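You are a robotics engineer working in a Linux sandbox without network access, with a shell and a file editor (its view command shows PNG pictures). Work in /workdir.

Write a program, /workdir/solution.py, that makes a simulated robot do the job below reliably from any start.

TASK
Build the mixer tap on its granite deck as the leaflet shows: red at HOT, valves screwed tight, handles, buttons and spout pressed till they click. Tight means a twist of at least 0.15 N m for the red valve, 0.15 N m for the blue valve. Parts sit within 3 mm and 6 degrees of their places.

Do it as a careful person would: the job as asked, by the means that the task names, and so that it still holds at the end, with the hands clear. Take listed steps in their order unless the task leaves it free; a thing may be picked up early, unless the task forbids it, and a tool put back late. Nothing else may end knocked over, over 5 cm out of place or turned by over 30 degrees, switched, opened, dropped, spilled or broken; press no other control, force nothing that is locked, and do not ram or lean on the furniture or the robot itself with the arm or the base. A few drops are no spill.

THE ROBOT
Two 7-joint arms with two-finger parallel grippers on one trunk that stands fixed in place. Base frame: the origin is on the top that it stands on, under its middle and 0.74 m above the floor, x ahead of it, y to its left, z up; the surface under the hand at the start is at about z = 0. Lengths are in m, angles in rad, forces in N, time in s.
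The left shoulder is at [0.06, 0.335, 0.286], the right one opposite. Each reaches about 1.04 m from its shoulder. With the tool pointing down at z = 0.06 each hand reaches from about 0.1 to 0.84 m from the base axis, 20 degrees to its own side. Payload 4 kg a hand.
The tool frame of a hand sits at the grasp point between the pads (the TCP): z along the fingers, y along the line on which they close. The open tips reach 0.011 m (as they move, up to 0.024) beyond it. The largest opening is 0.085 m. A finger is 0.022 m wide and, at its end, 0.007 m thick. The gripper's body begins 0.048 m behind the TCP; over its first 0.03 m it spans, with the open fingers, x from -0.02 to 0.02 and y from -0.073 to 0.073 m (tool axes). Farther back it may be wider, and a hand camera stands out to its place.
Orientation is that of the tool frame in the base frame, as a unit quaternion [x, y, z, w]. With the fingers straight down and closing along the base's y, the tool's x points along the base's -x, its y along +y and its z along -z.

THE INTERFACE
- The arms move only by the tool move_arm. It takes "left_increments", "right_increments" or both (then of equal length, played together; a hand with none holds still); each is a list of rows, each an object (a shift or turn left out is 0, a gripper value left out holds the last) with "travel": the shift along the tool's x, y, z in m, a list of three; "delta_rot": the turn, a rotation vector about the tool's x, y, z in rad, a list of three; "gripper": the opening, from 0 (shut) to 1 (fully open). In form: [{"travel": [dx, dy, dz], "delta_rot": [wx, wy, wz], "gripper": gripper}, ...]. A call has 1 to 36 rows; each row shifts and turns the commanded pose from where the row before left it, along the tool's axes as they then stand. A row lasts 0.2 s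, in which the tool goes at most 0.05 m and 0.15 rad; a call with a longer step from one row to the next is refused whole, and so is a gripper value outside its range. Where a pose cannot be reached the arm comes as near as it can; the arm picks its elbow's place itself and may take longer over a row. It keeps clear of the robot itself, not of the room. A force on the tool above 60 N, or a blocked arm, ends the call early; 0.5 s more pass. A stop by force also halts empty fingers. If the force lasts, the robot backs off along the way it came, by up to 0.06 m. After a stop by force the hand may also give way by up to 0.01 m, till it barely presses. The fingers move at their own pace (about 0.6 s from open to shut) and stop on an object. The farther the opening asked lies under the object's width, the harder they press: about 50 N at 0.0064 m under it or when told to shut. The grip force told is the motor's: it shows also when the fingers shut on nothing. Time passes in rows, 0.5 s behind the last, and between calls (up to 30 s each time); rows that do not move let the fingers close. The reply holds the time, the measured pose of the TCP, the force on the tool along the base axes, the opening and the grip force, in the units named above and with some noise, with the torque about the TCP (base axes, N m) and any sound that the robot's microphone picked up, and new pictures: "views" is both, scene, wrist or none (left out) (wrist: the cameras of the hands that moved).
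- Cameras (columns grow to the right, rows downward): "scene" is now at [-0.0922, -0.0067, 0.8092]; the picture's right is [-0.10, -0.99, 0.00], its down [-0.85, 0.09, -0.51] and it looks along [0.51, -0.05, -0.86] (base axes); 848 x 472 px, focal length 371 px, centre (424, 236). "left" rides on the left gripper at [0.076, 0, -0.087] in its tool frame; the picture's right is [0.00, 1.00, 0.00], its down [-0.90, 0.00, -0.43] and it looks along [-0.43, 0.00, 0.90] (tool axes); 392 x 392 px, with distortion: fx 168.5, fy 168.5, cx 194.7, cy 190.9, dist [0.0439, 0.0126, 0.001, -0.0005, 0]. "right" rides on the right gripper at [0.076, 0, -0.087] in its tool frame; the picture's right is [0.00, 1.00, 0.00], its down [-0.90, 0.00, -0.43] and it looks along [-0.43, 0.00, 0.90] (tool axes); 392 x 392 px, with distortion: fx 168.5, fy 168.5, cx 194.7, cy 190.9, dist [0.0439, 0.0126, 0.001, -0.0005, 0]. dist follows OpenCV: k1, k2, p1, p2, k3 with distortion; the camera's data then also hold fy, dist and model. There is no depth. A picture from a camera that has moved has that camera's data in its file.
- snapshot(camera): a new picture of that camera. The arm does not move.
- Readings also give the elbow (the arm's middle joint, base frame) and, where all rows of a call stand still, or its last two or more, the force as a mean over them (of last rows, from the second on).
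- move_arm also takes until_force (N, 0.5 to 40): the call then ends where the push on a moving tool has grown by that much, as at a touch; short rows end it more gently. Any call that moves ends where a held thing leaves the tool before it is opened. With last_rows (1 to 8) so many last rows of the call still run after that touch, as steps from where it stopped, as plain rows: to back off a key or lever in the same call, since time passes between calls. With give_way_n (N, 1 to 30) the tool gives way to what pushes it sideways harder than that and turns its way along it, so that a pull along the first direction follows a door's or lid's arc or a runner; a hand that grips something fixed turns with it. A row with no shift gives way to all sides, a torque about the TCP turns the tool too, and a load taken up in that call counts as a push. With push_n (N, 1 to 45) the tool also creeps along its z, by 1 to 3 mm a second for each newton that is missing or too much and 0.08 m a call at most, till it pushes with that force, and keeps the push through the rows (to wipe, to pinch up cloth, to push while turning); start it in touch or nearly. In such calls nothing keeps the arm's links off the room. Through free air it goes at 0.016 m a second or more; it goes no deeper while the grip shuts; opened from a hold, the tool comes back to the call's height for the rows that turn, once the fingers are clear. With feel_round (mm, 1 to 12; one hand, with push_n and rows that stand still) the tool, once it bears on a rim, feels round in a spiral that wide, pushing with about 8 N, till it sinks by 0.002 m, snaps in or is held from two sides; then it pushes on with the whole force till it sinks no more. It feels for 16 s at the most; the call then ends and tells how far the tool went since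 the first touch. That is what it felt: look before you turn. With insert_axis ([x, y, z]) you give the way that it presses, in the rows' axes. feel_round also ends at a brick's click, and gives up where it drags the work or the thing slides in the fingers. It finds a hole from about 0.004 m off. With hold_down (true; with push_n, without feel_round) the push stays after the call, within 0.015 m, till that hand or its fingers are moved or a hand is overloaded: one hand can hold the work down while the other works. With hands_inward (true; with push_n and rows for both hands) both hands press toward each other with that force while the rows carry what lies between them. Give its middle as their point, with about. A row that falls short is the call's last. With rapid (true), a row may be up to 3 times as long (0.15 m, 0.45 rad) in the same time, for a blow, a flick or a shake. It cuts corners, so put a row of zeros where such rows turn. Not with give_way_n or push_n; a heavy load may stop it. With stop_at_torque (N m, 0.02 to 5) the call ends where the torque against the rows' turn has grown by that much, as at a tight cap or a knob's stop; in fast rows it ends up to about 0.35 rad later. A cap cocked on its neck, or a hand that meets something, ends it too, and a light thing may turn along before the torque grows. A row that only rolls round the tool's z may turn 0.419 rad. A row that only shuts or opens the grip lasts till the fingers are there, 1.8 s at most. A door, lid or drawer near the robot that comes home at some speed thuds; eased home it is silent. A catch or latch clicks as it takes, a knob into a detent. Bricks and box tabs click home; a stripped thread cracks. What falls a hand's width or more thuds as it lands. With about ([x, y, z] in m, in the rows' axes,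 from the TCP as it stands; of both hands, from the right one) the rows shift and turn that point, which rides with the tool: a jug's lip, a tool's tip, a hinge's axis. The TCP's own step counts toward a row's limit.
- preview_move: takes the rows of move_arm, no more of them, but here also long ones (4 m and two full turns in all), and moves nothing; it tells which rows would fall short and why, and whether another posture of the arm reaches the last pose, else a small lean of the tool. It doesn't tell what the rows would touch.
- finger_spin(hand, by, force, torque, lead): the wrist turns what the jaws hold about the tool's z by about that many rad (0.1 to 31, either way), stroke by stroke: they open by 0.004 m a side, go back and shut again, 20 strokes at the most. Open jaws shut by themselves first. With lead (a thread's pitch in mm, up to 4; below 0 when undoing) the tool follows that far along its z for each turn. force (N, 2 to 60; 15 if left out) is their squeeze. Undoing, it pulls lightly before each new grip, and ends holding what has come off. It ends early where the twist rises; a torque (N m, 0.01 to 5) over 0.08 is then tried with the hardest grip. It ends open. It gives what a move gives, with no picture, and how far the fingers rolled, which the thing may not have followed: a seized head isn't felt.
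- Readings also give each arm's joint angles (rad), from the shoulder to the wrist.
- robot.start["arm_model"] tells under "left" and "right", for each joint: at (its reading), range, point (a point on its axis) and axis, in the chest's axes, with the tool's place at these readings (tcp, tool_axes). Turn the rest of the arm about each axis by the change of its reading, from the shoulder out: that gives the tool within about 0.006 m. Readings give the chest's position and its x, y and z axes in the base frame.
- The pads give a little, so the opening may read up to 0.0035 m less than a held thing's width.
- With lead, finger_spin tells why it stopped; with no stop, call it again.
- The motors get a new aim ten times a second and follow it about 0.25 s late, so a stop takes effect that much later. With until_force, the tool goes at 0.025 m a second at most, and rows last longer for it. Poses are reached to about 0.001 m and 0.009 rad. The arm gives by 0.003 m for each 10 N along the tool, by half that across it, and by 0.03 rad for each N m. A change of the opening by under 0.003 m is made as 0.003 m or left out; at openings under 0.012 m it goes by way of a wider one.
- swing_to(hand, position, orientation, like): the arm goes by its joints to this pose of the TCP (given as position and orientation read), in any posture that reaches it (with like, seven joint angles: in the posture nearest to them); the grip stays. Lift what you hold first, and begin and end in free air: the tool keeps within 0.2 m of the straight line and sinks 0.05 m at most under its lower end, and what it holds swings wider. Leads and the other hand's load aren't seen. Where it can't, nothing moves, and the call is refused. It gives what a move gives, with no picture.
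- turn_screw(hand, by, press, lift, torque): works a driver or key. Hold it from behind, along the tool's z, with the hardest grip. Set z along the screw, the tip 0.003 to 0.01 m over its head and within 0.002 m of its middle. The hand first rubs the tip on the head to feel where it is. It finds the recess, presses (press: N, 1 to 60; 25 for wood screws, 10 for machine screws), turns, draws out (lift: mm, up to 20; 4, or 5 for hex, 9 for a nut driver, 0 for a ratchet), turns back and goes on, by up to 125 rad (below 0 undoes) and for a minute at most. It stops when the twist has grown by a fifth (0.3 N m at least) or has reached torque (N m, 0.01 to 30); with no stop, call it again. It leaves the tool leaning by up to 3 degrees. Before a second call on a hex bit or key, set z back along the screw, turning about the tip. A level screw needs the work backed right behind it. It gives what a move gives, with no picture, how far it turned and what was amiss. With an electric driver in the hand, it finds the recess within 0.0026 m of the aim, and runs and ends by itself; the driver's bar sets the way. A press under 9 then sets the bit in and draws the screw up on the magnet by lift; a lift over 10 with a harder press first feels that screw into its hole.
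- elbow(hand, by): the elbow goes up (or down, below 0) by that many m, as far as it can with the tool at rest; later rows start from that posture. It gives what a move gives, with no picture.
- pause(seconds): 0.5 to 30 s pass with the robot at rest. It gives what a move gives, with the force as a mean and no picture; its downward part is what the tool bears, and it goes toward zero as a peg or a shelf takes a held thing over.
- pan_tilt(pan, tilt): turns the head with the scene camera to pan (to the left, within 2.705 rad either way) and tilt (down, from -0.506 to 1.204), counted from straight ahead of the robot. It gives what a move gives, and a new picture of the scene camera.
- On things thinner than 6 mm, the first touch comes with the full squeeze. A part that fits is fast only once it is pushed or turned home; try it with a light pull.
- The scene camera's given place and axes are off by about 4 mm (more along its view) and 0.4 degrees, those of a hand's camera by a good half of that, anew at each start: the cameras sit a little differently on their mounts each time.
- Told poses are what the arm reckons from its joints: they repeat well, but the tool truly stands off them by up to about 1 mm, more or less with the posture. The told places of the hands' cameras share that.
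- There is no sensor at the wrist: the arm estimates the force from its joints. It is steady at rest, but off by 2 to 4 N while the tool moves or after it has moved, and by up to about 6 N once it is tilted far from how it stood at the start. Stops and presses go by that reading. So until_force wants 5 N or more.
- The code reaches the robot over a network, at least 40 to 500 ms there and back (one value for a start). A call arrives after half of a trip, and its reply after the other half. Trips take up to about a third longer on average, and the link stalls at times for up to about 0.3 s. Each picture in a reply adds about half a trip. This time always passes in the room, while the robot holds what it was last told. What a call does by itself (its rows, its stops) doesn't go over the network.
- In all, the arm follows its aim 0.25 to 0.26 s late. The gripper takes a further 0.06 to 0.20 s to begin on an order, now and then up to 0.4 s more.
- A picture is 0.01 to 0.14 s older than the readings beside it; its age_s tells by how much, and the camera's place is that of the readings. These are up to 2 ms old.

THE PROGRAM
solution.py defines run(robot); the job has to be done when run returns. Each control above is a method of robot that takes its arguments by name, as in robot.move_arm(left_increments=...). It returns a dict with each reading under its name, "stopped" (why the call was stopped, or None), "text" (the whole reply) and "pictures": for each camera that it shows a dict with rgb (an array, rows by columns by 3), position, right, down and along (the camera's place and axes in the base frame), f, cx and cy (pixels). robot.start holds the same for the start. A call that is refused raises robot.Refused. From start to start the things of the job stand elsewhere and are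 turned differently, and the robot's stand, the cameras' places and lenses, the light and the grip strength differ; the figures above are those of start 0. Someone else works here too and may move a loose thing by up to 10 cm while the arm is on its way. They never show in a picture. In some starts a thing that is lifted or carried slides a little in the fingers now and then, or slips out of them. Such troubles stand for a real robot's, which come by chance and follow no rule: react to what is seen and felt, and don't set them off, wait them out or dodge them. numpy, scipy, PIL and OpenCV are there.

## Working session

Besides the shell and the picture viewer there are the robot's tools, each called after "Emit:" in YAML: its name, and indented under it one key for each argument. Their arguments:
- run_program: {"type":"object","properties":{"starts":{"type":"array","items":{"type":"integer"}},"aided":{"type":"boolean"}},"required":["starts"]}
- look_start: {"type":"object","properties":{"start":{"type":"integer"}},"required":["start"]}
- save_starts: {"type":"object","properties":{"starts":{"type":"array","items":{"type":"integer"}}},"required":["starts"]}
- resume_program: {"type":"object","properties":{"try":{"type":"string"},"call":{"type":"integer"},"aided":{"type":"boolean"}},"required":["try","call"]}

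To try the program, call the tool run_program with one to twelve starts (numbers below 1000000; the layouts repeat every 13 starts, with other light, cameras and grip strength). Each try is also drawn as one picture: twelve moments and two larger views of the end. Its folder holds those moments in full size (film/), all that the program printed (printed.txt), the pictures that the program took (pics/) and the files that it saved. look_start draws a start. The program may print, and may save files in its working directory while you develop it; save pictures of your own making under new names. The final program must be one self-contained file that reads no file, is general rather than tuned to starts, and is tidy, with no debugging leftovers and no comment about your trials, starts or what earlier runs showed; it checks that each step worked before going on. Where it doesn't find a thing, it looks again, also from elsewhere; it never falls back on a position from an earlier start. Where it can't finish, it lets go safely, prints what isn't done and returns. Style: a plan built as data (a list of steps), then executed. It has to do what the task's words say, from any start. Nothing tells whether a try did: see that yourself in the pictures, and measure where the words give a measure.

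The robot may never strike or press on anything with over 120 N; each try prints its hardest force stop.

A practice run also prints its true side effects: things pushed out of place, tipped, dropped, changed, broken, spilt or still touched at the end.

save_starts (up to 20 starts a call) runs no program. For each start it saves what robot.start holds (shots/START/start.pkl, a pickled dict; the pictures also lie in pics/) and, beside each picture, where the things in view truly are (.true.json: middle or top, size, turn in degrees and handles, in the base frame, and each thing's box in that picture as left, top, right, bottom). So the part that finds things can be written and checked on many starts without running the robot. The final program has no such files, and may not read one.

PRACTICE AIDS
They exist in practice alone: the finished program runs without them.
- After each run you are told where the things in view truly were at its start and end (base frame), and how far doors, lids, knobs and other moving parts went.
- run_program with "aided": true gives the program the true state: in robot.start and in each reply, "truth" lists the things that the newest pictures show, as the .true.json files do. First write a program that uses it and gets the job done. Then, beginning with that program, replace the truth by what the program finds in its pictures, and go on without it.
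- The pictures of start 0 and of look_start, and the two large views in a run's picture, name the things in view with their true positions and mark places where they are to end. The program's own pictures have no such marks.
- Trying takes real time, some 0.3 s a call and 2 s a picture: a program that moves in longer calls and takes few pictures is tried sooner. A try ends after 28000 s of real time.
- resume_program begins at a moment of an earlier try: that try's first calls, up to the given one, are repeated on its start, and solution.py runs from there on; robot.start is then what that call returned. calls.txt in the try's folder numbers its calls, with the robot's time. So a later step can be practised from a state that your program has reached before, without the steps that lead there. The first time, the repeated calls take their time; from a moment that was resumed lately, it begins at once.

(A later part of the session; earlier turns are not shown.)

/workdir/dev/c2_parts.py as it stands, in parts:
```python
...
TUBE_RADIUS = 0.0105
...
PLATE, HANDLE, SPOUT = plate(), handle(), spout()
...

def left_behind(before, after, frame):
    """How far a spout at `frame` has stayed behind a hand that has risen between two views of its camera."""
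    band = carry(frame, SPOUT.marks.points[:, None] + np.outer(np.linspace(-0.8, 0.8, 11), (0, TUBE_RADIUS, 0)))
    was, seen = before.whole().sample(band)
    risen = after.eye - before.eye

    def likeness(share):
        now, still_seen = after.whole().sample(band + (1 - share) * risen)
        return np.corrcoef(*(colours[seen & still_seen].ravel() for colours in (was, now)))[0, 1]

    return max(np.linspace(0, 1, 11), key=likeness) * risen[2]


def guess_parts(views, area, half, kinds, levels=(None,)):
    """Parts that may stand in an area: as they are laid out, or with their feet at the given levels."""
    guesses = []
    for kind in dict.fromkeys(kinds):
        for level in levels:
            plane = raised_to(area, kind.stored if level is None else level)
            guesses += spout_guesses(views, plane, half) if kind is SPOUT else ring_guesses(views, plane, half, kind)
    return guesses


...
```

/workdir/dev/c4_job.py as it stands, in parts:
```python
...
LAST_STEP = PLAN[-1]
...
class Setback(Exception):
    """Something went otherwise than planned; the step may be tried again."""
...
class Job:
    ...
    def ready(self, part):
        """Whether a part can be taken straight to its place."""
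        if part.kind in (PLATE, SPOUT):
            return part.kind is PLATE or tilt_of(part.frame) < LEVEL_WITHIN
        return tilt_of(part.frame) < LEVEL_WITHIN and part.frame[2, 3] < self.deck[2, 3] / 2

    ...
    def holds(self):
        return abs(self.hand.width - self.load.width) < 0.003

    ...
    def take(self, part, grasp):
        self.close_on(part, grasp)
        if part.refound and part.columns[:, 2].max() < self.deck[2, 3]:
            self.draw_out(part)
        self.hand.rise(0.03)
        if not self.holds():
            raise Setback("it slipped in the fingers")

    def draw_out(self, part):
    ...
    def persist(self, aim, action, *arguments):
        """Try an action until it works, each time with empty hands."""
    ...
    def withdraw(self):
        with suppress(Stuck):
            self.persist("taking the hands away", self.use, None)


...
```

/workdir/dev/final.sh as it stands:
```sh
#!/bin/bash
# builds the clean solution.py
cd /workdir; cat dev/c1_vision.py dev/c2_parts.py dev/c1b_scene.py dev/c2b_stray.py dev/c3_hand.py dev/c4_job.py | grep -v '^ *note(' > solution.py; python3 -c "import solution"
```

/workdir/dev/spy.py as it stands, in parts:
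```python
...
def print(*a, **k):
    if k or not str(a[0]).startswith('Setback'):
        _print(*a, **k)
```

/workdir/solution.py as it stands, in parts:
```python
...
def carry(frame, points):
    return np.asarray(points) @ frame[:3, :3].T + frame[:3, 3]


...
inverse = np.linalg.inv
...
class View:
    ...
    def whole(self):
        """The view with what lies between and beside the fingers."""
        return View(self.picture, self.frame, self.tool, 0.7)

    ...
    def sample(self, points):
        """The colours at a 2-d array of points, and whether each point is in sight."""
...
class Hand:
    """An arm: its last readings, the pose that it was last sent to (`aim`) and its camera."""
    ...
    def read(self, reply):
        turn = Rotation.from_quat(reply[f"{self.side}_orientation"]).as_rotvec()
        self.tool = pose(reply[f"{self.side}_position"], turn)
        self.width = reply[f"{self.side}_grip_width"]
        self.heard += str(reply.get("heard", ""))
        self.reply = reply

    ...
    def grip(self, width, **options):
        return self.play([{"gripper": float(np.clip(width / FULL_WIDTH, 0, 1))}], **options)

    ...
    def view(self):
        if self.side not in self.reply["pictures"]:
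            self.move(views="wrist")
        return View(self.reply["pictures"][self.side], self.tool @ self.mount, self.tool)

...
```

View /tmp/pairs.png

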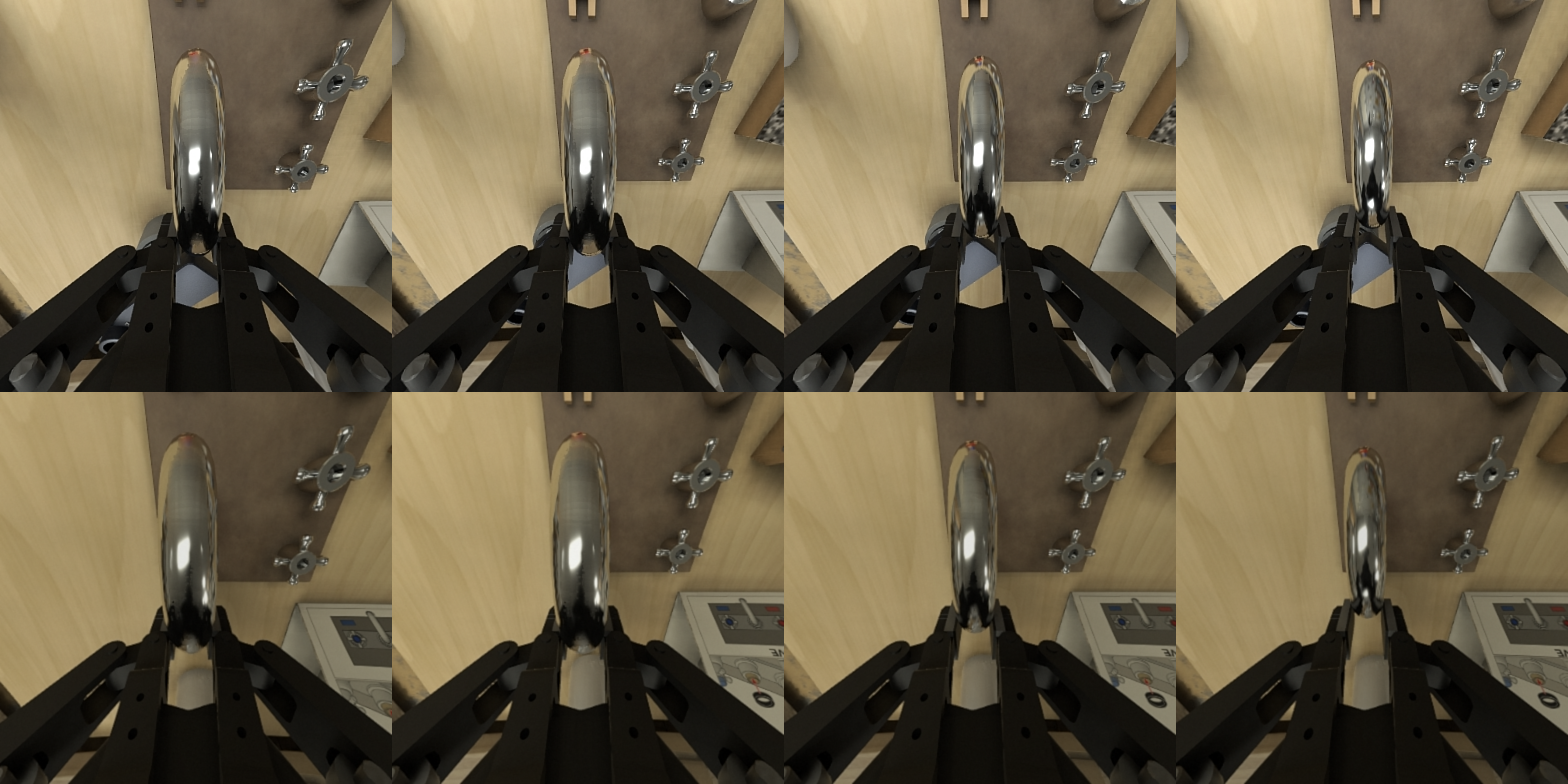

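```bash
cd /workdir && python3 - <<'E'
import re
p='dev/c2_parts.py'
s=open(p).read()
a=s.index('def left_behind('); b=s.index('def guess_parts(')
s=s[:a]+'''def stays_behind(before, after, frame):
    """Whether a spout at `frame` has stayed behind a hand that has risen between two views of its camera."""
    band = carry(frame, SPOUT.marks.points[:, None] + np.outer(np.linspace(-0.8, 0.8, 11), (0, TUBE_RADIUS, 0)))
    was, seen = before.whole().sample(band)

    def likeness(share):
        now, still_seen = after.whole().sample(band + share * (after.eye - before.eye))
        return np.corrcoef(was[seen & still_seen].ravel(), now[seen & still_seen].ravel())[0, 1]

    return likeness(0.25) > likeness(1)


'''+s[b:]
open(p,'w').write(s)
p='dev/c4_job.py'
s=open(p).read()
old='''        self.hand.rise(0.03)
        if not self.holds():
            raise Setback("it slipped in the fingers")
'''
new='''        before = part.kind is SPOUT and self.ready(part) and self.hand.view()  # its tube can slide through the fingers
        self.hand.rise(0.03)
        if not self.holds() or before and stays_behind(before, self.hand.view(), part.frame):
            raise Setback("it slipped in the fingers")
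'''
assert s.count(old)==1
open(p,'w').write(s.replace(old,new))
E
cat > dev/x12.py <<'E'

_sb = stays_behind
def stays_behind(before, after, frame):
    band = carry(frame, SPOUT.marks.points[:, None] + np.outer(np.linspace(-0.8, 0.8, 11), (0, TUBE_RADIUS, 0)))
    was, seen = before.whole().sample(band)
    def likeness(share):
        now, still_seen = after.whole().sample(band + share * (after.eye - before.eye))
        return np.corrcoef(was[seen & still_seen].ravel(), now[seen & still_seen].ravel())[0, 1]
    print("arch toward camera", (inverse(before.tool) @ frame)[0, 0].round(2), seen.sum(), np.round([likeness(s) for s in (1, .75, .5, .25, 0)], 2))
    return _sb(before, after, frame)


def run(robot):
    job = Job(robot)
    job.persist("finding the deck and the parts", job.prepare)
    rise, slides = Hand.rise, [0.027, 0.015]
    def sliding(self, by, **options):
        if by == 0.03 and job.load and slides:
            slide = slides.pop(0)
            self.grip(0.03); rise(self, slide); self.grip(0)
            by -= slide
        return rise(self, by, **options)
    Hand.rise = sliding
    job.persist("spout", job.fetch, LAST_STEP)
    print("held", job.hand.side, job.hand.width, slides)
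    job.withdraw()
    raise SystemExit("test only")
E
dev/final.sh && awk 'length>120' solution.py; cp solution.py dev/final_058.py; cat dev/x12.py >> solution.py && python3 -c "import solution"
```

```text
(no output)
```

Emit:
run_program:
  starts: [132,129,131]
  aided: true

```text
start 132: the program crashed; ended at 244 s after 135 calls; force stops 0; side effects: none; picture: runs/058_start132/film.png
truly, at the start (base frame, m): granite tap deck middle [0.459, 0.005, 0.062], turned 69.0 degrees; cover plate middle [0.445, -0.397, 0.022], turned 173.0 degrees; flat rosette middle [0.572, -0.28, 0.014], turned 83.0 degrees; bell shroud middle [0.565, 0.217, 0.024], turned 90.0 degrees; spline sleeve middle [0.565, 0.285, 0.017], turned 90.0 degrees; flat rosette middle [0.498, -0.271, 0.014], turned 83.0 degrees; bell shroud middle [0.495, 0.217, 0.024], turned 90.0 degrees; spline sleeve middle [0.505, 0.285, 0.017], turned 90.0 degrees; tall spout collar middle [0.415, -0.272, 0.024], turned 83.0 degrees; spout bush middle [0.341, -0.298, 0.014], turned 83.0 degrees; red valve middle [0.493, -0.337, 0.04], turned 83.0 degrees; cross handle middle [0.42, 0.225, 0.026], turned 90.0 degrees; red button middle [0.505, 0.35, 0.018], turned 90.0 degrees; blue valve middle [0.562, -0.346, 0.04], turned 83.0 degrees; cross handle middle [0.34, 0.225, 0.026], turned 90.0 degrees; blue button middle [0.562, 0.35, 0.018], turned 90.0 degrees
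truly, at the end (base frame, m): granite tap deck middle [0.459, 0.005, 0.062], turned 69.0 degrees; cover plate middle [0.445, -0.397, 0.022], turned 173.0 degrees; flat rosette middle [0.572, -0.28, 0.014], turned 83.0 degrees; bell shroud middle [0.565, 0.217, 0.024], turned 90.0 degrees; flat rosette middle [0.498, -0.271, 0.014], turned 83.0 degrees; bell shroud middle [0.495, 0.217, 0.024], turned 90.0 degrees; spline sleeve middle [0.504, 0.285, 0.017], turned 90.0 degrees; tall spout collar middle [0.415, -0.272, 0.024], turned 83.0 degrees; spout bush middle [0.341, -0.298, 0.014], turned 83.0 degrees; red valve middle [0.493, -0.337, 0.04], turned 83.0 degrees; cross handle middle [0.42, 0.224, 0.026], turned 90.0 degrees; red button middle [0.504, 0.35, 0.018], turned 90.0 degrees; blue valve middle [0.562, -0.346, 0.04], turned 83.0 degrees; cross handle middle [0.34, 0.224, 0.026], turned 90.0 degrees; blue button middle [0.561, 0.35, 0.018], turned 90.0 degrees; swan neck spout middle [0.371, 0.344, 0.093], turned 90.0 degrees
arch toward camera 1.0 572 [0.06 0.21 0.49 0.55 0.52]
Setback at spout: it slipped in the fingers.
arch toward camera 1.0 572 [0.43 0.7  0.81 0.76 0.75]
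Setback at spout: it slipped in the fingers.
arch toward camera 1.0 572 [0.99 0.9  0.77 0.62 0.49]
held left 0.0209 []
test only

start 129: the program crashed; ended at 253 s after 139 calls; force stops 0; side effects: none; picture: runs/058_start129/film.png
truly, at the start (base frame, m): granite tap deck middle [0.427, -0.119, 0.062], turned 126.0 degrees; cover plate middle [0.721, -0.336, 0.022], turned -131.0 degrees; flat rosette middle [0.696, -0.165, 0.014], turned 139.0 degrees; bell shroud middle [0.373, 0.136, 0.024], turned 135.0 degrees; spline sleeve middle [0.325, 0.184, 0.017], turned 135.0 degrees; flat rosette middle [0.647, -0.221, 0.014], turned 139.0 degrees; bell shroud middle [0.323, 0.087, 0.024], turned 135.0 degrees; spline sleeve middle [0.282, 0.142, 0.017], turned 135.0 degrees; tall spout collar middle [0.601, -0.29, 0.024], turned 139.0 degrees; spout bush middle [0.581, -0.366, 0.014], turned 139.0 degrees; red valve middle [0.698, -0.263, 0.04], turned 139.0 degrees; cross handle middle [0.264, 0.04, 0.026], turned 135.0 degrees; red button middle [0.237, 0.189, 0.018], turned 135.0 degrees; blue valve middle [0.744, -0.21, 0.04], turned 139.0 degrees; cross handle middle [0.207, -0.016, 0.026], turned 135.0 degrees; blue button middle [0.277, 0.229, 0.018], turned 135.0 degrees
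truly, at the end (base frame, m): granite tap deck middle [0.427, -0.119, 0.062], turned 126.0 degrees; cover plate middle [0.721, -0.336, 0.022], turned -131.0 degrees; flat rosette middle [0.696, -0.165, 0.014], turned 139.0 degrees; bell shroud middle [0.373, 0.136, 0.024], turned 135.0 degrees; spline sleeve middle [0.326, 0.185, 0.017], turned 135.0 degrees; flat rosette middle [0.647, -0.221, 0.014], turned 139.0 degrees; bell shroud middle [0.323, 0.087, 0.024], turned 135.0 degrees; spline sleeve middle [0.283, 0.143, 0.017], turned 135.0 degrees; tall spout collar middle [0.601, -0.29, 0.024], turned 139.0 degrees; spout bush middle [0.581, -0.366, 0.014], turned 139.0 degrees; red valve middle [0.698, -0.263, 0.04], turned 139.0 degrees; cross handle middle [0.264, 0.04, 0.026], turned 135.0 degrees; red button middle [0.237, 0.189, 0.018], turned 135.0 degrees; blue valve middle [0.744, -0.21, 0.04], turned 139.0 degrees; cross handle middle [0.207, -0.016, 0.026], turned 134.0 degrees; blue button middle [0.278, 0.229, 0.018], turned 135.0 degrees
arch toward camera -1.0 352 [0.11 0.25 0.45 0.65 0.63]
Setback at spout: it slipped in the fingers.
arch toward camera -1.0 352 [0.31 0.58 0.83 0.73 0.51]
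Setback at spout: it slipped in the fingers.
arch toward camera -1.0 352 [0.91 0.77 0.54 0.41 0.32]
held left 0.0208 []
test only

start 131: the program crashed; ended at 289 s after 145 calls; force stops 0; side effects: none; picture: runs/058_start131/film.png
truly, at the start (base frame, m): granite tap deck middle [0.441, -0.174, 0.062], turned 134.0 degrees; cover plate middle [0.712, -0.401, 0.022], turned -126.0 degrees; flat rosette middle [0.673, -0.233, 0.014], turned 144.0 degrees; bell shroud middle [0.374, 0.062, 0.024], turned 133.0 degrees; spline sleeve middle [0.327, 0.112, 0.017], turned 133.0 degrees; flat rosette middle [0.628, -0.294, 0.014], turned 144.0 degrees; bell shroud middle [0.323, 0.014, 0.024], turned 133.0 degrees; spline sleeve middle [0.283, 0.071, 0.017], turned 133.0 degrees; tall spout collar middle [0.589, -0.366, 0.024], turned 144.0 degrees; spout bush middle [0.575, -0.443, 0.014], turned 144.0 degrees; red valve middle [0.683, -0.33, 0.04], turned 144.0 degrees; cross handle middle [0.263, -0.032, 0.026], turned 133.0 degrees; red button middle [0.239, 0.118, 0.018], turned 133.0 degrees; blue valve middle [0.725, -0.274, 0.04], turned 144.0 degrees; cross handle middle [0.205, -0.087, 0.026], turned 133.0 degrees; blue button middle [0.28, 0.157, 0.018], turned 133.0 degrees
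truly, at the end (base frame, m): granite tap deck middle [0.441, -0.174, 0.062], turned 134.0 degrees; cover plate middle [0.712, -0.401, 0.022], turned -126.0 degrees; flat rosette middle [0.673, -0.233, 0.014], turned 144.0 degrees; bell shroud middle [0.374, 0.063, 0.024], turned 133.0 degrees; spline sleeve middle [0.327, 0.112, 0.017], turned 133.0 degrees; flat rosette middle [0.628, -0.294, 0.014], turned 144.0 degrees; bell shroud middle [0.323, 0.014, 0.024], turned 133.0 degrees; spline sleeve middle [0.284, 0.071, 0.017], turned 133.0 degrees; tall spout collar middle [0.589, -0.366, 0.024], turned 144.0 degrees; spout bush middle [0.575, -0.443, 0.014], turned 144.0 degrees; red valve middle [0.683, -0.33, 0.04], turned 144.0 degrees; cross handle middle [0.263, -0.031, 0.026], turned 133.0 degrees; red button middle [0.239, 0.118, 0.018], turned 133.0 degrees; blue valve middle [0.725, -0.274, 0.04], turned 144.0 degrees; cross handle middle [0.205, -0.086, 0.026], turned 133.0 degrees; blue button middle [0.281, 0.157, 0.018], turned 133.0 degrees
arch toward camera -1.0 351 [0.25 0.34 0.46 0.66 0.68]
Setback at spout: it slipped in the fingers.
arch toward camera -1.0 352 [0.35 0.58 0.8  0.74 0.57]
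Setback at spout: it slipped in the fingers.
arch toward camera -1.0 352 [0.91 0.76 0.56 0.49 0.45]
held left 0.0209 []
test only
```

```bash
cd /workdir && cp dev/final_054.py solution.py; ls -t runs | head -n 3
```

```text
058_start131
058_start129
058_start132
```

```bash
cd /workdir && cp dev/final_058.py solution.py && diff solution.py dev/final_054.py; awk 'length>120' solution.py | wc -l; grep -nE 'note\(|truth|pickle|open\(' solution.py
```

```text
683,694d682
< def stays_behind(before, after, frame):
<     """Whether a spout at `frame` has stayed behind a hand that has risen between two views of its camera."""
<     band = carry(frame, SPOUT.marks.points[:, None] + np.outer(np.linspace(-0.8, 0.8, 11), (0, TUBE_RADIUS, 0)))
<     was, seen = before.whole().sample(band)
< 
<     def likeness(share):
<         now, still_seen = after.whole().sample(band + share * (after.eye - before.eye))
<         return np.corrcoef(was[seen & still_seen].ravel(), now[seen & still_seen].ravel())[0, 1]
< 
<     return likeness(0.25) > likeness(1)
< 
< 
1854d1841
<         before = part.kind is SPOUT and self.ready(part) and self.hand.view()  # its tube can slide through the fingers
1856c1843
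<         if not self.holds() or before and stays_behind(before, self.hand.view(), part.frame):
---
>         if not self.holds():
0
```

Emit:
run_program:
  starts: [134,135,136,137,138,139]

```text
start 134: the program ran to its end; ended at 1029 s after 519 calls; force stops 0; side effects: none; picture: runs/059_start134/film.png
truly, at the start (base frame, m): granite tap deck middle [0.429, -0.1, 0.062], turned 137.0 degrees; cover plate middle [0.739, -0.392, 0.022], turned -135.0 degrees; flat rosette middle [0.726, -0.22, 0.014], turned 135.0 degrees; bell shroud middle [0.387, 0.129, 0.024], turned 135.0 degrees; spline sleeve middle [0.339, 0.177, 0.017], turned 135.0 degrees; flat rosette middle [0.673, -0.273, 0.014], turned 135.0 degrees; bell shroud middle [0.338, 0.079, 0.024], turned 135.0 degrees; spline sleeve middle [0.297, 0.134, 0.017], turned 135.0 degrees; tall spout collar middle [0.623, -0.339, 0.024], turned 135.0 degrees; spout bush middle [0.598, -0.413, 0.014], turned 135.0 degrees; red valve middle [0.722, -0.318, 0.04], turned 135.0 degrees; cross handle middle [0.279, 0.032, 0.026], turned 135.0 degrees; red button middle [0.251, 0.18, 0.018], turned 135.0 degrees; blue valve middle [0.771, -0.269, 0.04], turned 135.0 degrees; cross handle middle [0.223, -0.025, 0.026], turned 135.0 degrees; blue button middle [0.291, 0.221, 0.018], turned 135.0 degrees
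truly, at the end (base frame, m): granite tap deck middle [0.429, -0.1, 0.062], turned 137.0 degrees; cover plate middle [0.43, -0.1, 0.078], turned 138.0 degrees; flat rosette middle [0.497, -0.16, 0.088], turned 78.0 degrees; bell shroud middle [0.496, -0.16, 0.108], turned 3.0 degrees; flat rosette middle [0.364, -0.039, 0.088], turned 107.0 degrees; bell shroud middle [0.362, -0.038, 0.108], turned 137.0 degrees; tall spout collar middle [0.429, -0.099, 0.098], turned 125.0 degrees; spout bush middle [0.429, -0.1, 0.118], turned 107.0 degrees; cross handle middle [0.496, -0.16, 0.14], turned 138.0 degrees; red button middle [0.496, -0.16, 0.159], turned 17.0 degrees; cross handle middle [0.363, -0.039, 0.14], turned 48.0 degrees; blue button middle [0.363, -0.039, 0.159], turned 48.0 degrees; swan neck spout middle [0.458, -0.069, 0.184], turned 137.0 degrees; mixer tap leaflet middle [0.257, -0.284, 0.133], turned 135.0 degrees
Setback at shroud (hot): it is not in its place.
Setback at collar (middle): it slipped in the fingers.
The tap is built.

start 135: the program ran to its end; ended at 924 s after 445 calls; force stops 0; side effects: none; picture: runs/059_start135/film.png
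truly, at the start (base frame, m): granite tap deck middle [0.475, 0.1, 0.062], turned 97.0 degrees; cover plate middle [0.478, -0.293, 0.022], turned -174.0 degrees; flat rosette middle [0.576, -0.151, 0.014], turned 96.0 degrees; bell shroud middle [0.565, 0.317, 0.024], turned 90.0 degrees; spline sleeve middle [0.565, 0.385, 0.017], turned 90.0 degrees; flat rosette middle [0.501, -0.159, 0.014], turned 96.0 degrees; bell shroud middle [0.495, 0.317, 0.024], turned 90.0 degrees; spline sleeve middle [0.505, 0.385, 0.017], turned 90.0 degrees; tall spout collar middle [0.421, -0.179, 0.024], turned 96.0 degrees; spout bush middle [0.355, -0.221, 0.014], turned 96.0 degrees; red valve middle [0.511, -0.224, 0.04], turned 96.0 degrees; cross handle middle [0.42, 0.325, 0.026], turned 90.0 degrees; red button middle [0.505, 0.45, 0.018], turned 90.0 degrees; blue valve middle [0.581, -0.217, 0.04], turned 96.0 degrees; cross handle middle [0.34, 0.325, 0.026], turned 90.0 degrees; blue button middle [0.562, 0.45, 0.018], turned 90.0 degrees
truly, at the end (base frame, m): granite tap deck middle [0.475, 0.1, 0.062], turned 97.0 degrees; cover plate middle [0.475, 0.1, 0.078], turned -83.0 degrees; flat rosette middle [0.487, 0.01, 0.088], turned -173.0 degrees; bell shroud middle [0.487, 0.011, 0.108], turned 7.0 degrees; flat rosette middle [0.465, 0.189, 0.088], turned 157.0 degrees; bell shroud middle [0.464, 0.19, 0.108], turned 36.0 degrees; tall spout collar middle [0.476, 0.099, 0.098], turned 67.0 degrees; spout bush middle [0.475, 0.101, 0.118], turned 67.0 degrees; cross handle middle [0.486, 0.01, 0.14], turned 96.0 degrees; red button middle [0.486, 0.01, 0.159], turned 7.0 degrees; cross handle middle [0.464, 0.189, 0.14], turned 96.0 degrees; blue button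 middle [0.464, 0.189, 0.159], turned 7.0 degrees; swan neck spout middle [0.517, 0.105, 0.184], turned 97.0 degrees; handle board middle [0.45, 0.386, 0.016], turned 90.0 degrees
The tap is built.

start 136: the program ran to its end; ended at 1022 s after 460 calls; force stops 0; side effects: none; picture: runs/059_start136/film.png
truly, at the start (base frame, m): granite tap deck middle [0.377, -0.071, 0.062], turned 128.0 degrees; cover plate middle [0.653, -0.28, 0.022], turned -133.0 degrees; flat rosette middle [0.633, -0.109, 0.014], turned 137.0 degrees; bell shroud middle [0.333, 0.176, 0.024], turned 124.0 degrees; spline sleeve middle [0.295, 0.232, 0.017], turned 124.0 degrees; flat rosette middle [0.582, -0.164, 0.014], turned 137.0 degrees; bell shroud middle [0.275, 0.136, 0.024], turned 124.0 degrees; spline sleeve middle [0.245, 0.198, 0.017], turned 124.0 degrees; tall spout collar middle [0.534, -0.231, 0.024], turned 137.0 degrees; spout bush middle [0.512, -0.307, 0.014], turned 137.0 degrees; red valve middle [0.632, -0.206, 0.04], turned 137.0 degrees; cross handle middle [0.208, 0.101, 0.026], turned 124.0 degrees; red button middle [0.209, 0.252, 0.018], turned 124.0 degrees; blue valve middle [0.68, -0.155, 0.04], turned 137.0 degrees; cross handle middle [0.142, 0.056, 0.026], turned 124.0 degrees; blue button middle [0.256, 0.284, 0.018], turned 124.0 degrees
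truly, at the end (base frame, m): granite tap deck middle [0.377, -0.07, 0.062], turned 128.0 degrees; cover plate middle [0.377, -0.07, 0.078], turned -52.0 degrees; flat rosette middle [0.434, -0.141, 0.088], turned 98.0 degrees; bell shroud middle [0.433, -0.141, 0.108], turned 39.0 degrees; flat rosette middle [0.322, 0.0, 0.088], turned -141.0 degrees; bell shroud middle [0.322, 0.0, 0.108], turned 159.0 degrees; tall spout collar middle [0.377, -0.07, 0.098], turned -141.0 degrees; spout bush middle [0.377, -0.071, 0.118], turned -141.0 degrees; cross handle middle [0.433, -0.141, 0.14], turned 38.0 degrees; red button middle [0.433, -0.141, 0.159], turned 39.0 degrees; cross handle middle [0.322, 0.0, 0.14], turned 128.0 degrees; blue button middle [0.322, 0.0, 0.159], turned 155.0 degrees; swan neck spout middle [0.411, -0.044, 0.184], turned 128.0 degrees
Setback at blue button (cold): the fingers did not close on it as they should.
The tap is built.

start 137: the program ran to its end; ended at 866 s after 431 calls; force stops 0; side effects: none; picture: runs/059_start137/film.png
truly, at the start (base frame, m): granite tap deck middle [0.504, 0.089, 0.062], turned 103.0 degrees; cover plate middle [0.458, -0.279, 0.022], turned -176.0 degrees; flat rosette middle [0.561, -0.141, 0.014], turned 94.0 degrees; bell shroud middle [0.557, 0.326, 0.024], turned 89.0 degrees; spline sleeve middle [0.559, 0.394, 0.017], turned 89.0 degrees; flat rosette middle [0.486, -0.146, 0.014], turned 94.0 degrees; bell shroud middle [0.487, 0.327, 0.024], turned 89.0 degrees; spline sleeve middle [0.499, 0.395, 0.017], turned 89.0 degrees; tall spout collar middle [0.405, -0.162, 0.024], turned 94.0 degrees; spout bush middle [0.337, -0.201, 0.014], turned 94.0 degrees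; red valve middle [0.493, -0.212, 0.04], turned 94.0 degrees; cross handle middle [0.413, 0.336, 0.026], turned 89.0 degrees; red button middle [0.5, 0.46, 0.018], turned 89.0 degrees; blue valve middle [0.563, -0.207, 0.04], turned 94.0 degrees; cross handle middle [0.333, 0.338, 0.026], turned 89.0 degrees; blue button middle [0.557, 0.459, 0.018], turned 89.0 degrees
truly, at the end (base frame, m): granite tap deck middle [0.504, 0.089, 0.062], turned 103.0 degrees; cover plate middle [0.504, 0.089, 0.078], turned -77.0 degrees; flat rosette middle [0.525, 0.002, 0.088], turned 164.0 degrees; bell shroud middle [0.525, 0.001, 0.108], turned 12.0 degrees; flat rosette middle [0.484, 0.178, 0.088], turned 163.0 degrees; bell shroud middle [0.484, 0.177, 0.108], turned 13.0 degrees; tall spout collar middle [0.505, 0.09, 0.098], turned 74.0 degrees; spout bush middle [0.504, 0.09, 0.118], turned 73.0 degrees; cross handle middle [0.525, 0.002, 0.14], turned 13.0 degrees; red button middle [0.525, 0.002, 0.159], turned -20.0 degrees; cross handle middle [0.484, 0.177, 0.14], turned 13.0 degrees; blue button middle [0.484, 0.177, 0.159], turned 12.0 degrees; swan neck spout middle [0.545, 0.099, 0.184], turned 103.0 degrees; handle board middle [0.443, 0.396, 0.016], turned 89.0 degrees
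The tap is built.

start 138: the program ran to its end; ended at 941 s after 541 calls; force stops 0; side effects: none; picture: runs/059_start138/film.png
truly, at the start (base frame, m): granite tap deck middle [0.487, -0.025, 0.062], turned 85.0 degrees; cover plate middle [0.421, -0.403, 0.022], turned -178.0 degrees; flat rosette middle [0.528, -0.268, 0.014], turned 92.0 degrees; bell shroud middle [0.566, 0.216, 0.024], turned 92.0 degrees; spline sleeve middle [0.563, 0.284, 0.017], turned 92.0 degrees; flat rosette middle [0.453, -0.271, 0.014], turned 92.0 degrees; bell shroud middle [0.496, 0.214, 0.024], turned 92.0 degrees; spline sleeve middle [0.503, 0.282, 0.017], turned 92.0 degrees; tall spout collar middle [0.372, -0.285, 0.024], turned 92.0 degrees; spout bush middle [0.303, -0.322, 0.014], turned 92.0 degrees; red valve middle [0.459, -0.336, 0.04], turned 92.0 degrees; cross handle middle [0.42, 0.219, 0.026], turned 92.0 degrees; red button middle [0.501, 0.347, 0.018], turned 92.0 degrees; blue valve middle [0.529, -0.334, 0.04], turned 92.0 degrees; cross handle middle [0.34, 0.216, 0.026], turned 92.0 degrees; blue button middle [0.558, 0.349, 0.018], turned 92.0 degrees
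truly, at the end (base frame, m): granite tap deck middle [0.486, -0.026, 0.062], turned 85.0 degrees; cover plate middle [0.486, -0.026, 0.078], turned -95.0 degrees; flat rosette middle [0.479, -0.115, 0.088], turned 174.0 degrees; bell shroud middle [0.478, -0.115, 0.108], turned 24.0 degrees; flat rosette middle [0.493, 0.063, 0.088], turned 174.0 degrees; bell shroud middle [0.494, 0.064, 0.108], turned 20.0 degrees; tall spout collar middle [0.486, -0.026, 0.098], turned 55.0 degrees; spout bush middle [0.486, -0.026, 0.118], turned 47.0 degrees; cross handle middle [0.478, -0.116, 0.14], turned 85.0 degrees; red button middle [0.478, -0.116, 0.159], turned -6.0 degrees; cross handle middle [0.493, 0.064, 0.14], turned 85.0 degrees; blue button middle [0.493, 0.064, 0.159], turned -6.0 degrees; swan neck spout middle [0.528, -0.029, 0.184], turned 86.0 degrees; valve board middle [0.419, -0.338, 0.012], turned 92.0 degrees
The tap is built.

start 139: the program ran to its end; ended at 906 s after 432 calls; force stops 0; side effects: none; picture: runs/059_start139/film.png
truly, at the start (base frame, m): granite tap deck middle [0.452, -0.141, 0.062], turned 128.0 degrees; cover plate middle [0.722, -0.363, 0.022], turned -133.0 degrees; flat rosette middle [0.701, -0.191, 0.014], turned 137.0 degrees; bell shroud middle [0.387, 0.129, 0.024], turned 135.0 degrees; spline sleeve middle [0.339, 0.177, 0.017], turned 135.0 degrees; flat rosette middle [0.651, -0.247, 0.014], turned 137.0 degrees; bell shroud middle [0.338, 0.079, 0.024], turned 135.0 degrees; spline sleeve middle [0.297, 0.134, 0.017], turned 135.0 degrees; tall spout collar middle [0.603, -0.315, 0.024], turned 137.0 degrees; spout bush middle [0.582, -0.39, 0.014], turned 137.0 degrees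; red valve middle [0.701, -0.289, 0.04], turned 137.0 degrees; cross handle middle [0.279, 0.032, 0.026], turned 135.0 degrees; red button middle [0.251, 0.18, 0.018], turned 135.0 degrees; blue valve middle [0.749, -0.238, 0.04], turned 137.0 degrees; cross handle middle [0.223, -0.025, 0.026], turned 135.0 degrees; blue button middle [0.291, 0.221, 0.018], turned 135.0 degrees
truly, at the end (base frame, m): granite tap deck middle [0.452, -0.141, 0.062], turned 128.0 degrees; cover plate middle [0.453, -0.141, 0.078], turned 128.0 degrees; flat rosette middle [0.507, -0.213, 0.088], turned 67.0 degrees; bell shroud middle [0.508, -0.212, 0.108], turned 37.0 degrees; flat rosette middle [0.397, -0.07, 0.088], turned -143.0 degrees; bell shroud middle [0.397, -0.07, 0.108], turned -173.0 degrees; tall spout collar middle [0.453, -0.141, 0.098], turned 126.0 degrees; spout bush middle [0.452, -0.141, 0.118], turned 127.0 degrees; cross handle middle [0.508, -0.212, 0.14], turned 38.0 degrees; red button middle [0.508, -0.212, 0.159], turned 8.0 degrees; cross handle middle [0.397, -0.07, 0.14], turned 128.0 degrees; blue button middle [0.397, -0.07, 0.159], turned 154.0 degrees; swan neck spout middle [0.486, -0.115, 0.184], turned 128.0 degrees; mixer tap leaflet middle [0.261, -0.291, 0.133], turned 133.0 degrees
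The tap is built.
```

```bash
cd /workdir && cmp solution.py dev/final_058.py && echo same && ls -t runs | head -n 8
```

```text
same
059_start134
059_start136
059_start138
059_start135
059_start139
059_start137
058_start131
058_start129
```

Emit:
run_program:
  starts: [140,141,142,143,144]

```text
start 140: the program ran to its end; ended at 910 s after 449 calls; force stops 0; side effects: none; picture: runs/060_start140/film.png
truly, at the start (base frame, m): granite tap deck middle [0.475, 0.042, 0.062], turned 93.0 degrees; cover plate middle [0.505, -0.333, 0.022], turned 176.0 degrees; flat rosette middle [0.626, -0.211, 0.014], turned 86.0 degrees; bell shroud middle [0.614, 0.273, 0.024], turned 89.0 degrees; spline sleeve middle [0.616, 0.341, 0.017], turned 89.0 degrees; flat rosette middle [0.552, -0.205, 0.014], turned 86.0 degrees; bell shroud middle [0.544, 0.275, 0.024], turned 89.0 degrees; spline sleeve middle [0.556, 0.342, 0.017], turned 89.0 degrees; tall spout collar middle [0.469, -0.21, 0.024], turned 86.0 degrees; spout bush middle [0.397, -0.239, 0.014], turned 86.0 degrees; red valve middle [0.55, -0.271, 0.04], turned 86.0 degrees; cross handle middle [0.469, 0.285, 0.026], turned 89.0 degrees; red button middle [0.557, 0.407, 0.018], turned 89.0 degrees; blue valve middle [0.619, -0.276, 0.04], turned 86.0 degrees; cross handle middle [0.389, 0.287, 0.026], turned 89.0 degrees; blue button middle [0.614, 0.406, 0.018], turned 89.0 degrees
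truly, at the end (base frame, m): granite tap deck middle [0.475, 0.042, 0.062], turned 93.0 degrees; cover plate middle [0.475, 0.043, 0.078], turned -87.0 degrees; flat rosette middle [0.478, -0.048, 0.088], turned 152.0 degrees; bell shroud middle [0.48, -0.048, 0.108], turned 2.0 degrees; flat rosette middle [0.472, 0.132, 0.088], turned 150.0 degrees; bell shroud middle [0.471, 0.132, 0.108], turned -31.0 degrees; tall spout collar middle [0.475, 0.041, 0.098], turned 61.0 degrees; spout bush middle [0.475, 0.042, 0.118], turned 61.0 degrees; cross handle middle [0.479, -0.048, 0.14], turned 93.0 degrees; red button middle [0.479, -0.048, 0.159], turned 1.0 degrees; cross handle middle [0.471, 0.132, 0.14], turned 93.0 degrees; blue button middle [0.471, 0.132, 0.159], turned 1.0 degrees; swan neck spout middle [0.518, 0.044, 0.184], turned 92.0 degrees; handle board middle [0.501, 0.345, 0.016], turned 89.0 degrees
Setback at shroud (cold): it is not where it was.
The tap is built.

start 141: the program ran to its end; ended at 955 s after 446 calls; force stops 0; side effects: none; picture: runs/060_start141/film.png
truly, at the start (base frame, m): granite tap deck middle [0.484, -0.128, 0.062], turned 128.0 degrees; cover plate middle [0.692, -0.405, 0.022], turned -137.0 degrees; flat rosette middle [0.684, -0.232, 0.014], turned 133.0 degrees; bell shroud middle [0.387, 0.058, 0.024], turned 135.0 degrees; spline sleeve middle [0.339, 0.106, 0.017], turned 135.0 degrees; flat rosette middle [0.629, -0.284, 0.014], turned 133.0 degrees; bell shroud middle [0.338, 0.009, 0.024], turned 135.0 degrees; spline sleeve middle [0.297, 0.064, 0.017], turned 135.0 degrees; tall spout collar middle [0.577, -0.348, 0.024], turned 133.0 degrees; spout bush middle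 [0.551, -0.422, 0.014], turned 133.0 degrees; red valve middle [0.677, -0.33, 0.04], turned 133.0 degrees; cross handle middle [0.279, -0.039, 0.026], turned 135.0 degrees; red button middle [0.251, 0.11, 0.018], turned 135.0 degrees; blue valve middle [0.728, -0.282, 0.04], turned 133.0 degrees; cross handle middle [0.223, -0.095, 0.026], turned 135.0 degrees; blue button middle [0.291, 0.15, 0.018], turned 135.0 degrees
truly, at the end (base frame, m): granite tap deck middle [0.484, -0.128, 0.062], turned 128.0 degrees; cover plate middle [0.483, -0.128, 0.078], turned 128.0 degrees; flat rosette middle [0.538, -0.2, 0.088], turned 69.0 degrees; bell shroud middle [0.538, -0.2, 0.108], turned -22.0 degrees; flat rosette middle [0.43, -0.057, 0.088], turned 129.0 degrees; bell shroud middle [0.429, -0.057, 0.108], turned 129.0 degrees; tall spout collar middle [0.484, -0.128, 0.098], turned 99.0 degrees; spout bush middle [0.484, -0.129, 0.118], turned 129.0 degrees; cross handle middle [0.538, -0.2, 0.14], turned 38.0 degrees; red button middle [0.538, -0.2, 0.159], turned 7.0 degrees; cross handle middle [0.429, -0.057, 0.14], turned 38.0 degrees; blue button middle [0.429, -0.057, 0.159], turned 38.0 degrees; swan neck spout middle [0.517, -0.102, 0.184], turned 128.0 degrees; mixer tap leaflet middle [0.318, -0.464, 0.133], turned 135.0 degrees
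Setback at spout (middle): it is not where it was.
The tap is built.

start 142: the program ran to its end; ended at 850 s after 430 calls; force stops 0; side effects: none; picture: runs/060_start142/film.png
truly, at the start (base frame, m): granite tap deck middle [0.427, -0.119, 0.062], turned 126.0 degrees; cover plate middle [0.721, -0.336, 0.022], turned -131.0 degrees; flat rosette middle [0.696, -0.165, 0.014], turned 139.0 degrees; bell shroud middle [0.373, 0.136, 0.024], turned 135.0 degrees; spline sleeve middle [0.325, 0.184, 0.017], turned 135.0 degrees; flat rosette middle [0.646, -0.222, 0.014], turned 139.0 degrees; bell shroud middle [0.323, 0.087, 0.024], turned 135.0 degrees; spline sleeve middle [0.282, 0.142, 0.017], turned 135.0 degrees; tall spout collar middle [0.601, -0.291, 0.024], turned 139.0 degrees; spout bush middle [0.581, -0.366, 0.014], turned 139.0 degrees; red valve middle [0.698, -0.263, 0.04], turned 139.0 degrees; cross handle middle [0.264, 0.04, 0.026], turned 135.0 degrees; red button middle [0.237, 0.188, 0.018], turned 135.0 degrees; blue valve middle [0.744, -0.21, 0.04], turned 139.0 degrees; cross handle middle [0.207, -0.016, 0.026], turned 135.0 degrees; blue button middle [0.277, 0.228, 0.018], turned 135.0 degrees
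truly, at the end (base frame, m): granite tap deck middle [0.427, -0.119, 0.062], turned 126.0 degrees; cover plate middle [0.428, -0.119, 0.078], turned 127.0 degrees; flat rosette middle [0.481, -0.191, 0.088], turned 97.0 degrees; bell shroud middle [0.481, -0.191, 0.108], turned 66.0 degrees; flat rosette middle [0.374, -0.046, 0.088], turned -143.0 degrees; bell shroud middle [0.374, -0.046, 0.108], turned -173.0 degrees; tall spout collar middle [0.428, -0.118, 0.098], turned 97.0 degrees; spout bush middle [0.427, -0.119, 0.118], turned 127.0 degrees; cross handle middle [0.48, -0.191, 0.14], turned 36.0 degrees; red button middle [0.48, -0.191, 0.159], turned 36.0 degrees; cross handle middle [0.374, -0.046, 0.14], turned 126.0 degrees; blue button middle [0.374, -0.046, 0.159], turned 156.0 degrees; swan neck spout middle [0.461, -0.094, 0.184], turned 126.0 degrees; mixer tap leaflet middle [0.328, -0.352, 0.133], turned 135.0 degrees
The tap is built.

start 143: the program ran to its end; ended at 881 s after 437 calls; force stops 0; side effects: none; picture: runs/060_start143/film.png
truly, at the start (base frame, m): granite tap deck middle [0.437, -0.135, 0.062], turned 124.0 degrees; cover plate middle [0.725, -0.352, 0.022], turned -139.0 degrees; flat rosette middle [0.723, -0.18, 0.014], turned 131.0 degrees; bell shroud middle [0.368, 0.144, 0.024], turned 133.0 degrees; spline sleeve middle [0.322, 0.193, 0.017], turned 133.0 degrees; flat rosette middle [0.667, -0.229, 0.014], turned 131.0 degrees; bell shroud middle [0.317, 0.096, 0.024], turned 133.0 degrees; spline sleeve middle [0.278, 0.152, 0.017], turned 133.0 degrees; tall spout collar middle [0.612, -0.291, 0.024], turned 131.0 degrees; spout bush middle [0.582, -0.363, 0.014], turned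 131.0 degrees; red valve middle [0.712, -0.277, 0.04], turned 131.0 degrees; cross handle middle [0.257, 0.05, 0.026], turned 133.0 degrees; red button middle [0.234, 0.199, 0.018], turned 133.0 degrees; blue valve middle [0.765, -0.231, 0.04], turned 131.0 degrees; cross handle middle [0.199, -0.005, 0.026], turned 133.0 degrees; blue button middle [0.275, 0.238, 0.018], turned 133.0 degrees
truly, at the end (base frame, m): granite tap deck middle [0.437, -0.135, 0.062], turned 124.0 degrees; cover plate middle [0.437, -0.134, 0.078], turned 124.0 degrees; flat rosette middle [0.489, -0.209, 0.088], turned 93.0 degrees; bell shroud middle [0.488, -0.209, 0.108], turned 36.0 degrees; flat rosette middle [0.387, -0.061, 0.088], turned -147.0 degrees; bell shroud middle [0.386, -0.06, 0.108], turned 155.0 degrees; tall spout collar middle [0.438, -0.135, 0.098], turned 93.0 degrees; spout bush middle [0.436, -0.135, 0.118], turned 123.0 degrees; cross handle middle [0.488, -0.209, 0.14], turned 34.0 degrees; red button middle [0.488, -0.209, 0.159], turned 35.0 degrees; cross handle middle [0.386, -0.061, 0.14], turned 124.0 degrees; blue button middle [0.386, -0.061, 0.159], turned 155.0 degrees; swan neck spout middle [0.472, -0.111, 0.184], turned 125.0 degrees; mixer tap leaflet middle [0.334, -0.364, 0.133], turned 133.0 degrees
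The tap is built.

start 144: the program ran to its end; ended at 991 s after 536 calls; force stops 0; side effects: none; picture: runs/060_start144/film.png
truly, at the start (base frame, m): granite tap deck middle [0.441, -0.174, 0.062], turned 134.0 degrees; cover plate middle [0.712, -0.401, 0.022], turned -126.0 degrees; flat rosette middle [0.673, -0.233, 0.014], turned 144.0 degrees; bell shroud middle [0.374, 0.062, 0.024], turned 133.0 degrees; spline sleeve middle [0.327, 0.112, 0.017], turned 133.0 degrees; flat rosette middle [0.628, -0.294, 0.014], turned 144.0 degrees; bell shroud middle [0.323, 0.014, 0.024], turned 133.0 degrees; spline sleeve middle [0.283, 0.071, 0.017], turned 133.0 degrees; tall spout collar middle [0.589, -0.366, 0.024], turned 144.0 degrees; spout bush middle [0.575, -0.443, 0.014], turned 144.0 degrees; red valve middle [0.683, -0.33, 0.04], turned 144.0 degrees; cross handle middle [0.263, -0.031, 0.026], turned 133.0 degrees; red button middle [0.239, 0.118, 0.018], turned 133.0 degrees; blue valve middle [0.725, -0.274, 0.04], turned 144.0 degrees; cross handle middle [0.205, -0.087, 0.026], turned 133.0 degrees; blue button middle [0.28, 0.157, 0.018], turned 133.0 degrees
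truly, at the end (base frame, m): granite tap deck middle [0.441, -0.174, 0.062], turned 134.0 degrees; cover plate middle [0.441, -0.175, 0.078], turned 134.0 degrees; flat rosette middle [0.503, -0.238, 0.088], turned 74.0 degrees; bell shroud middle [0.503, -0.238, 0.108], turned 46.0 degrees; flat rosette middle [0.378, -0.109, 0.088], turned 118.0 degrees; bell shroud middle [0.377, -0.109, 0.108], turned 46.0 degrees; tall spout collar middle [0.44, -0.174, 0.098], turned 104.0 degrees; spout bush middle [0.441, -0.173, 0.118], turned 104.0 degrees; cross handle middle [0.504, -0.238, 0.14], turned 44.0 degrees; red button middle [0.504, -0.238, 0.159], turned 13.0 degrees; cross handle middle [0.378, -0.109, 0.14], turned 44.0 degrees; blue button middle [0.378, -0.109, 0.159], turned 46.0 degrees; swan neck spout middle [0.471, -0.144, 0.184], turned 134.0 degrees; mixer tap leaflet middle [0.318, -0.466, 0.133], turned 136.0 degrees
Setback at rosette (cold): it slipped in the fingers.
Setback at rosette (cold): it slipped out of the fingers.
Setback at rosette (cold): it slipped in the fingers.
The tap is built.
```

```bash
cd /workdir && python3 - <<'E'
from PIL import Image, ImageDraw
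import glob
runs=sorted(glob.glob('runs/059_start*'))+sorted(glob.glob('runs/060_start*'))
W=392
im=Image.new('RGB',(W*4,W*3))
for i,r in enumerate(runs):
    f=sorted(glob.glob(r+'/pics/*_left.png')+glob.glob(r+'/pics/*_right.png'),key=lambda p:int(p.split('/')[-1].split('_')[0]))[-1]
    p=Image.open(f).convert('RGB').resize((W,W))
    ImageDraw.Draw(p).text((3,3),r[-8:]+' '+f.split('/')[-1],fill='yellow')
    im.paste(p,((i%4)*W,(i//4)*W))
im.save('/tmp/ends.png')
E
cmp solution.py runs/060_start144/solution.py && echo "solution.py is the tested one"; grep -nEi 'truth|pickle|open\(|debug|trial|earlier run|start [0-9]' solution.py; grep -n 'print(' solution.py; head -n 22 solution.py
```

```text
solution.py is the tested one
434:        def misses(trial):
435:            camera = mount @ pose(trial[:3], trial[3:6])
439:                return on_level(frame[:3, 3], rays @ frame[:3, :3].T, deck[2, 3] + trial[6])[:, :2]
441:            return np.concatenate([(hits(*a) - hits(*b)).ravel() for a, b in pairs] + [trial * 0.02]) * 1000
458:        def misses(trial):
459:            hits = on_level(eye, seen - eye, trial[2])
460:            return (carry(upright(trial[:3], trial[3]), known) - hits)[:, :2].ravel() * 1000
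2191:                print(f"Setback at {aim}: {setback}.")
2219:        print("The tap is built.")
2221:        print(f"Stopped at {trouble}.")
2222:        print("Not done:", ", ".join(str(step) for step in PLAN if step not in job.done))
import itertools
from contextlib import suppress
from dataclasses import dataclass

import cv2
import numpy as np
from scipy.ndimage import distance_transform_edt, gaussian_filter1d
from scipy.optimize import least_squares
from scipy.signal import fftconvolve
from scipy.spatial.transform import Rotation

# ----------------------------------------------------------------------------------------------
# Poses: 4 x 4 matrices, lengths in m
# ----------------------------------------------------------------------------------------------

UP = np.array([0.0, 0.0, 1.0])
DOWNWARD = np.diag([-1.0, 1.0, -1.0, 1.0])


def pose(position=(0, 0, 0), turn=(0, 0, 0)):
    matrix = np.eye(4)
    matrix[:3, :3] = Rotation.from_rotvec(turn).as_matrix()
```

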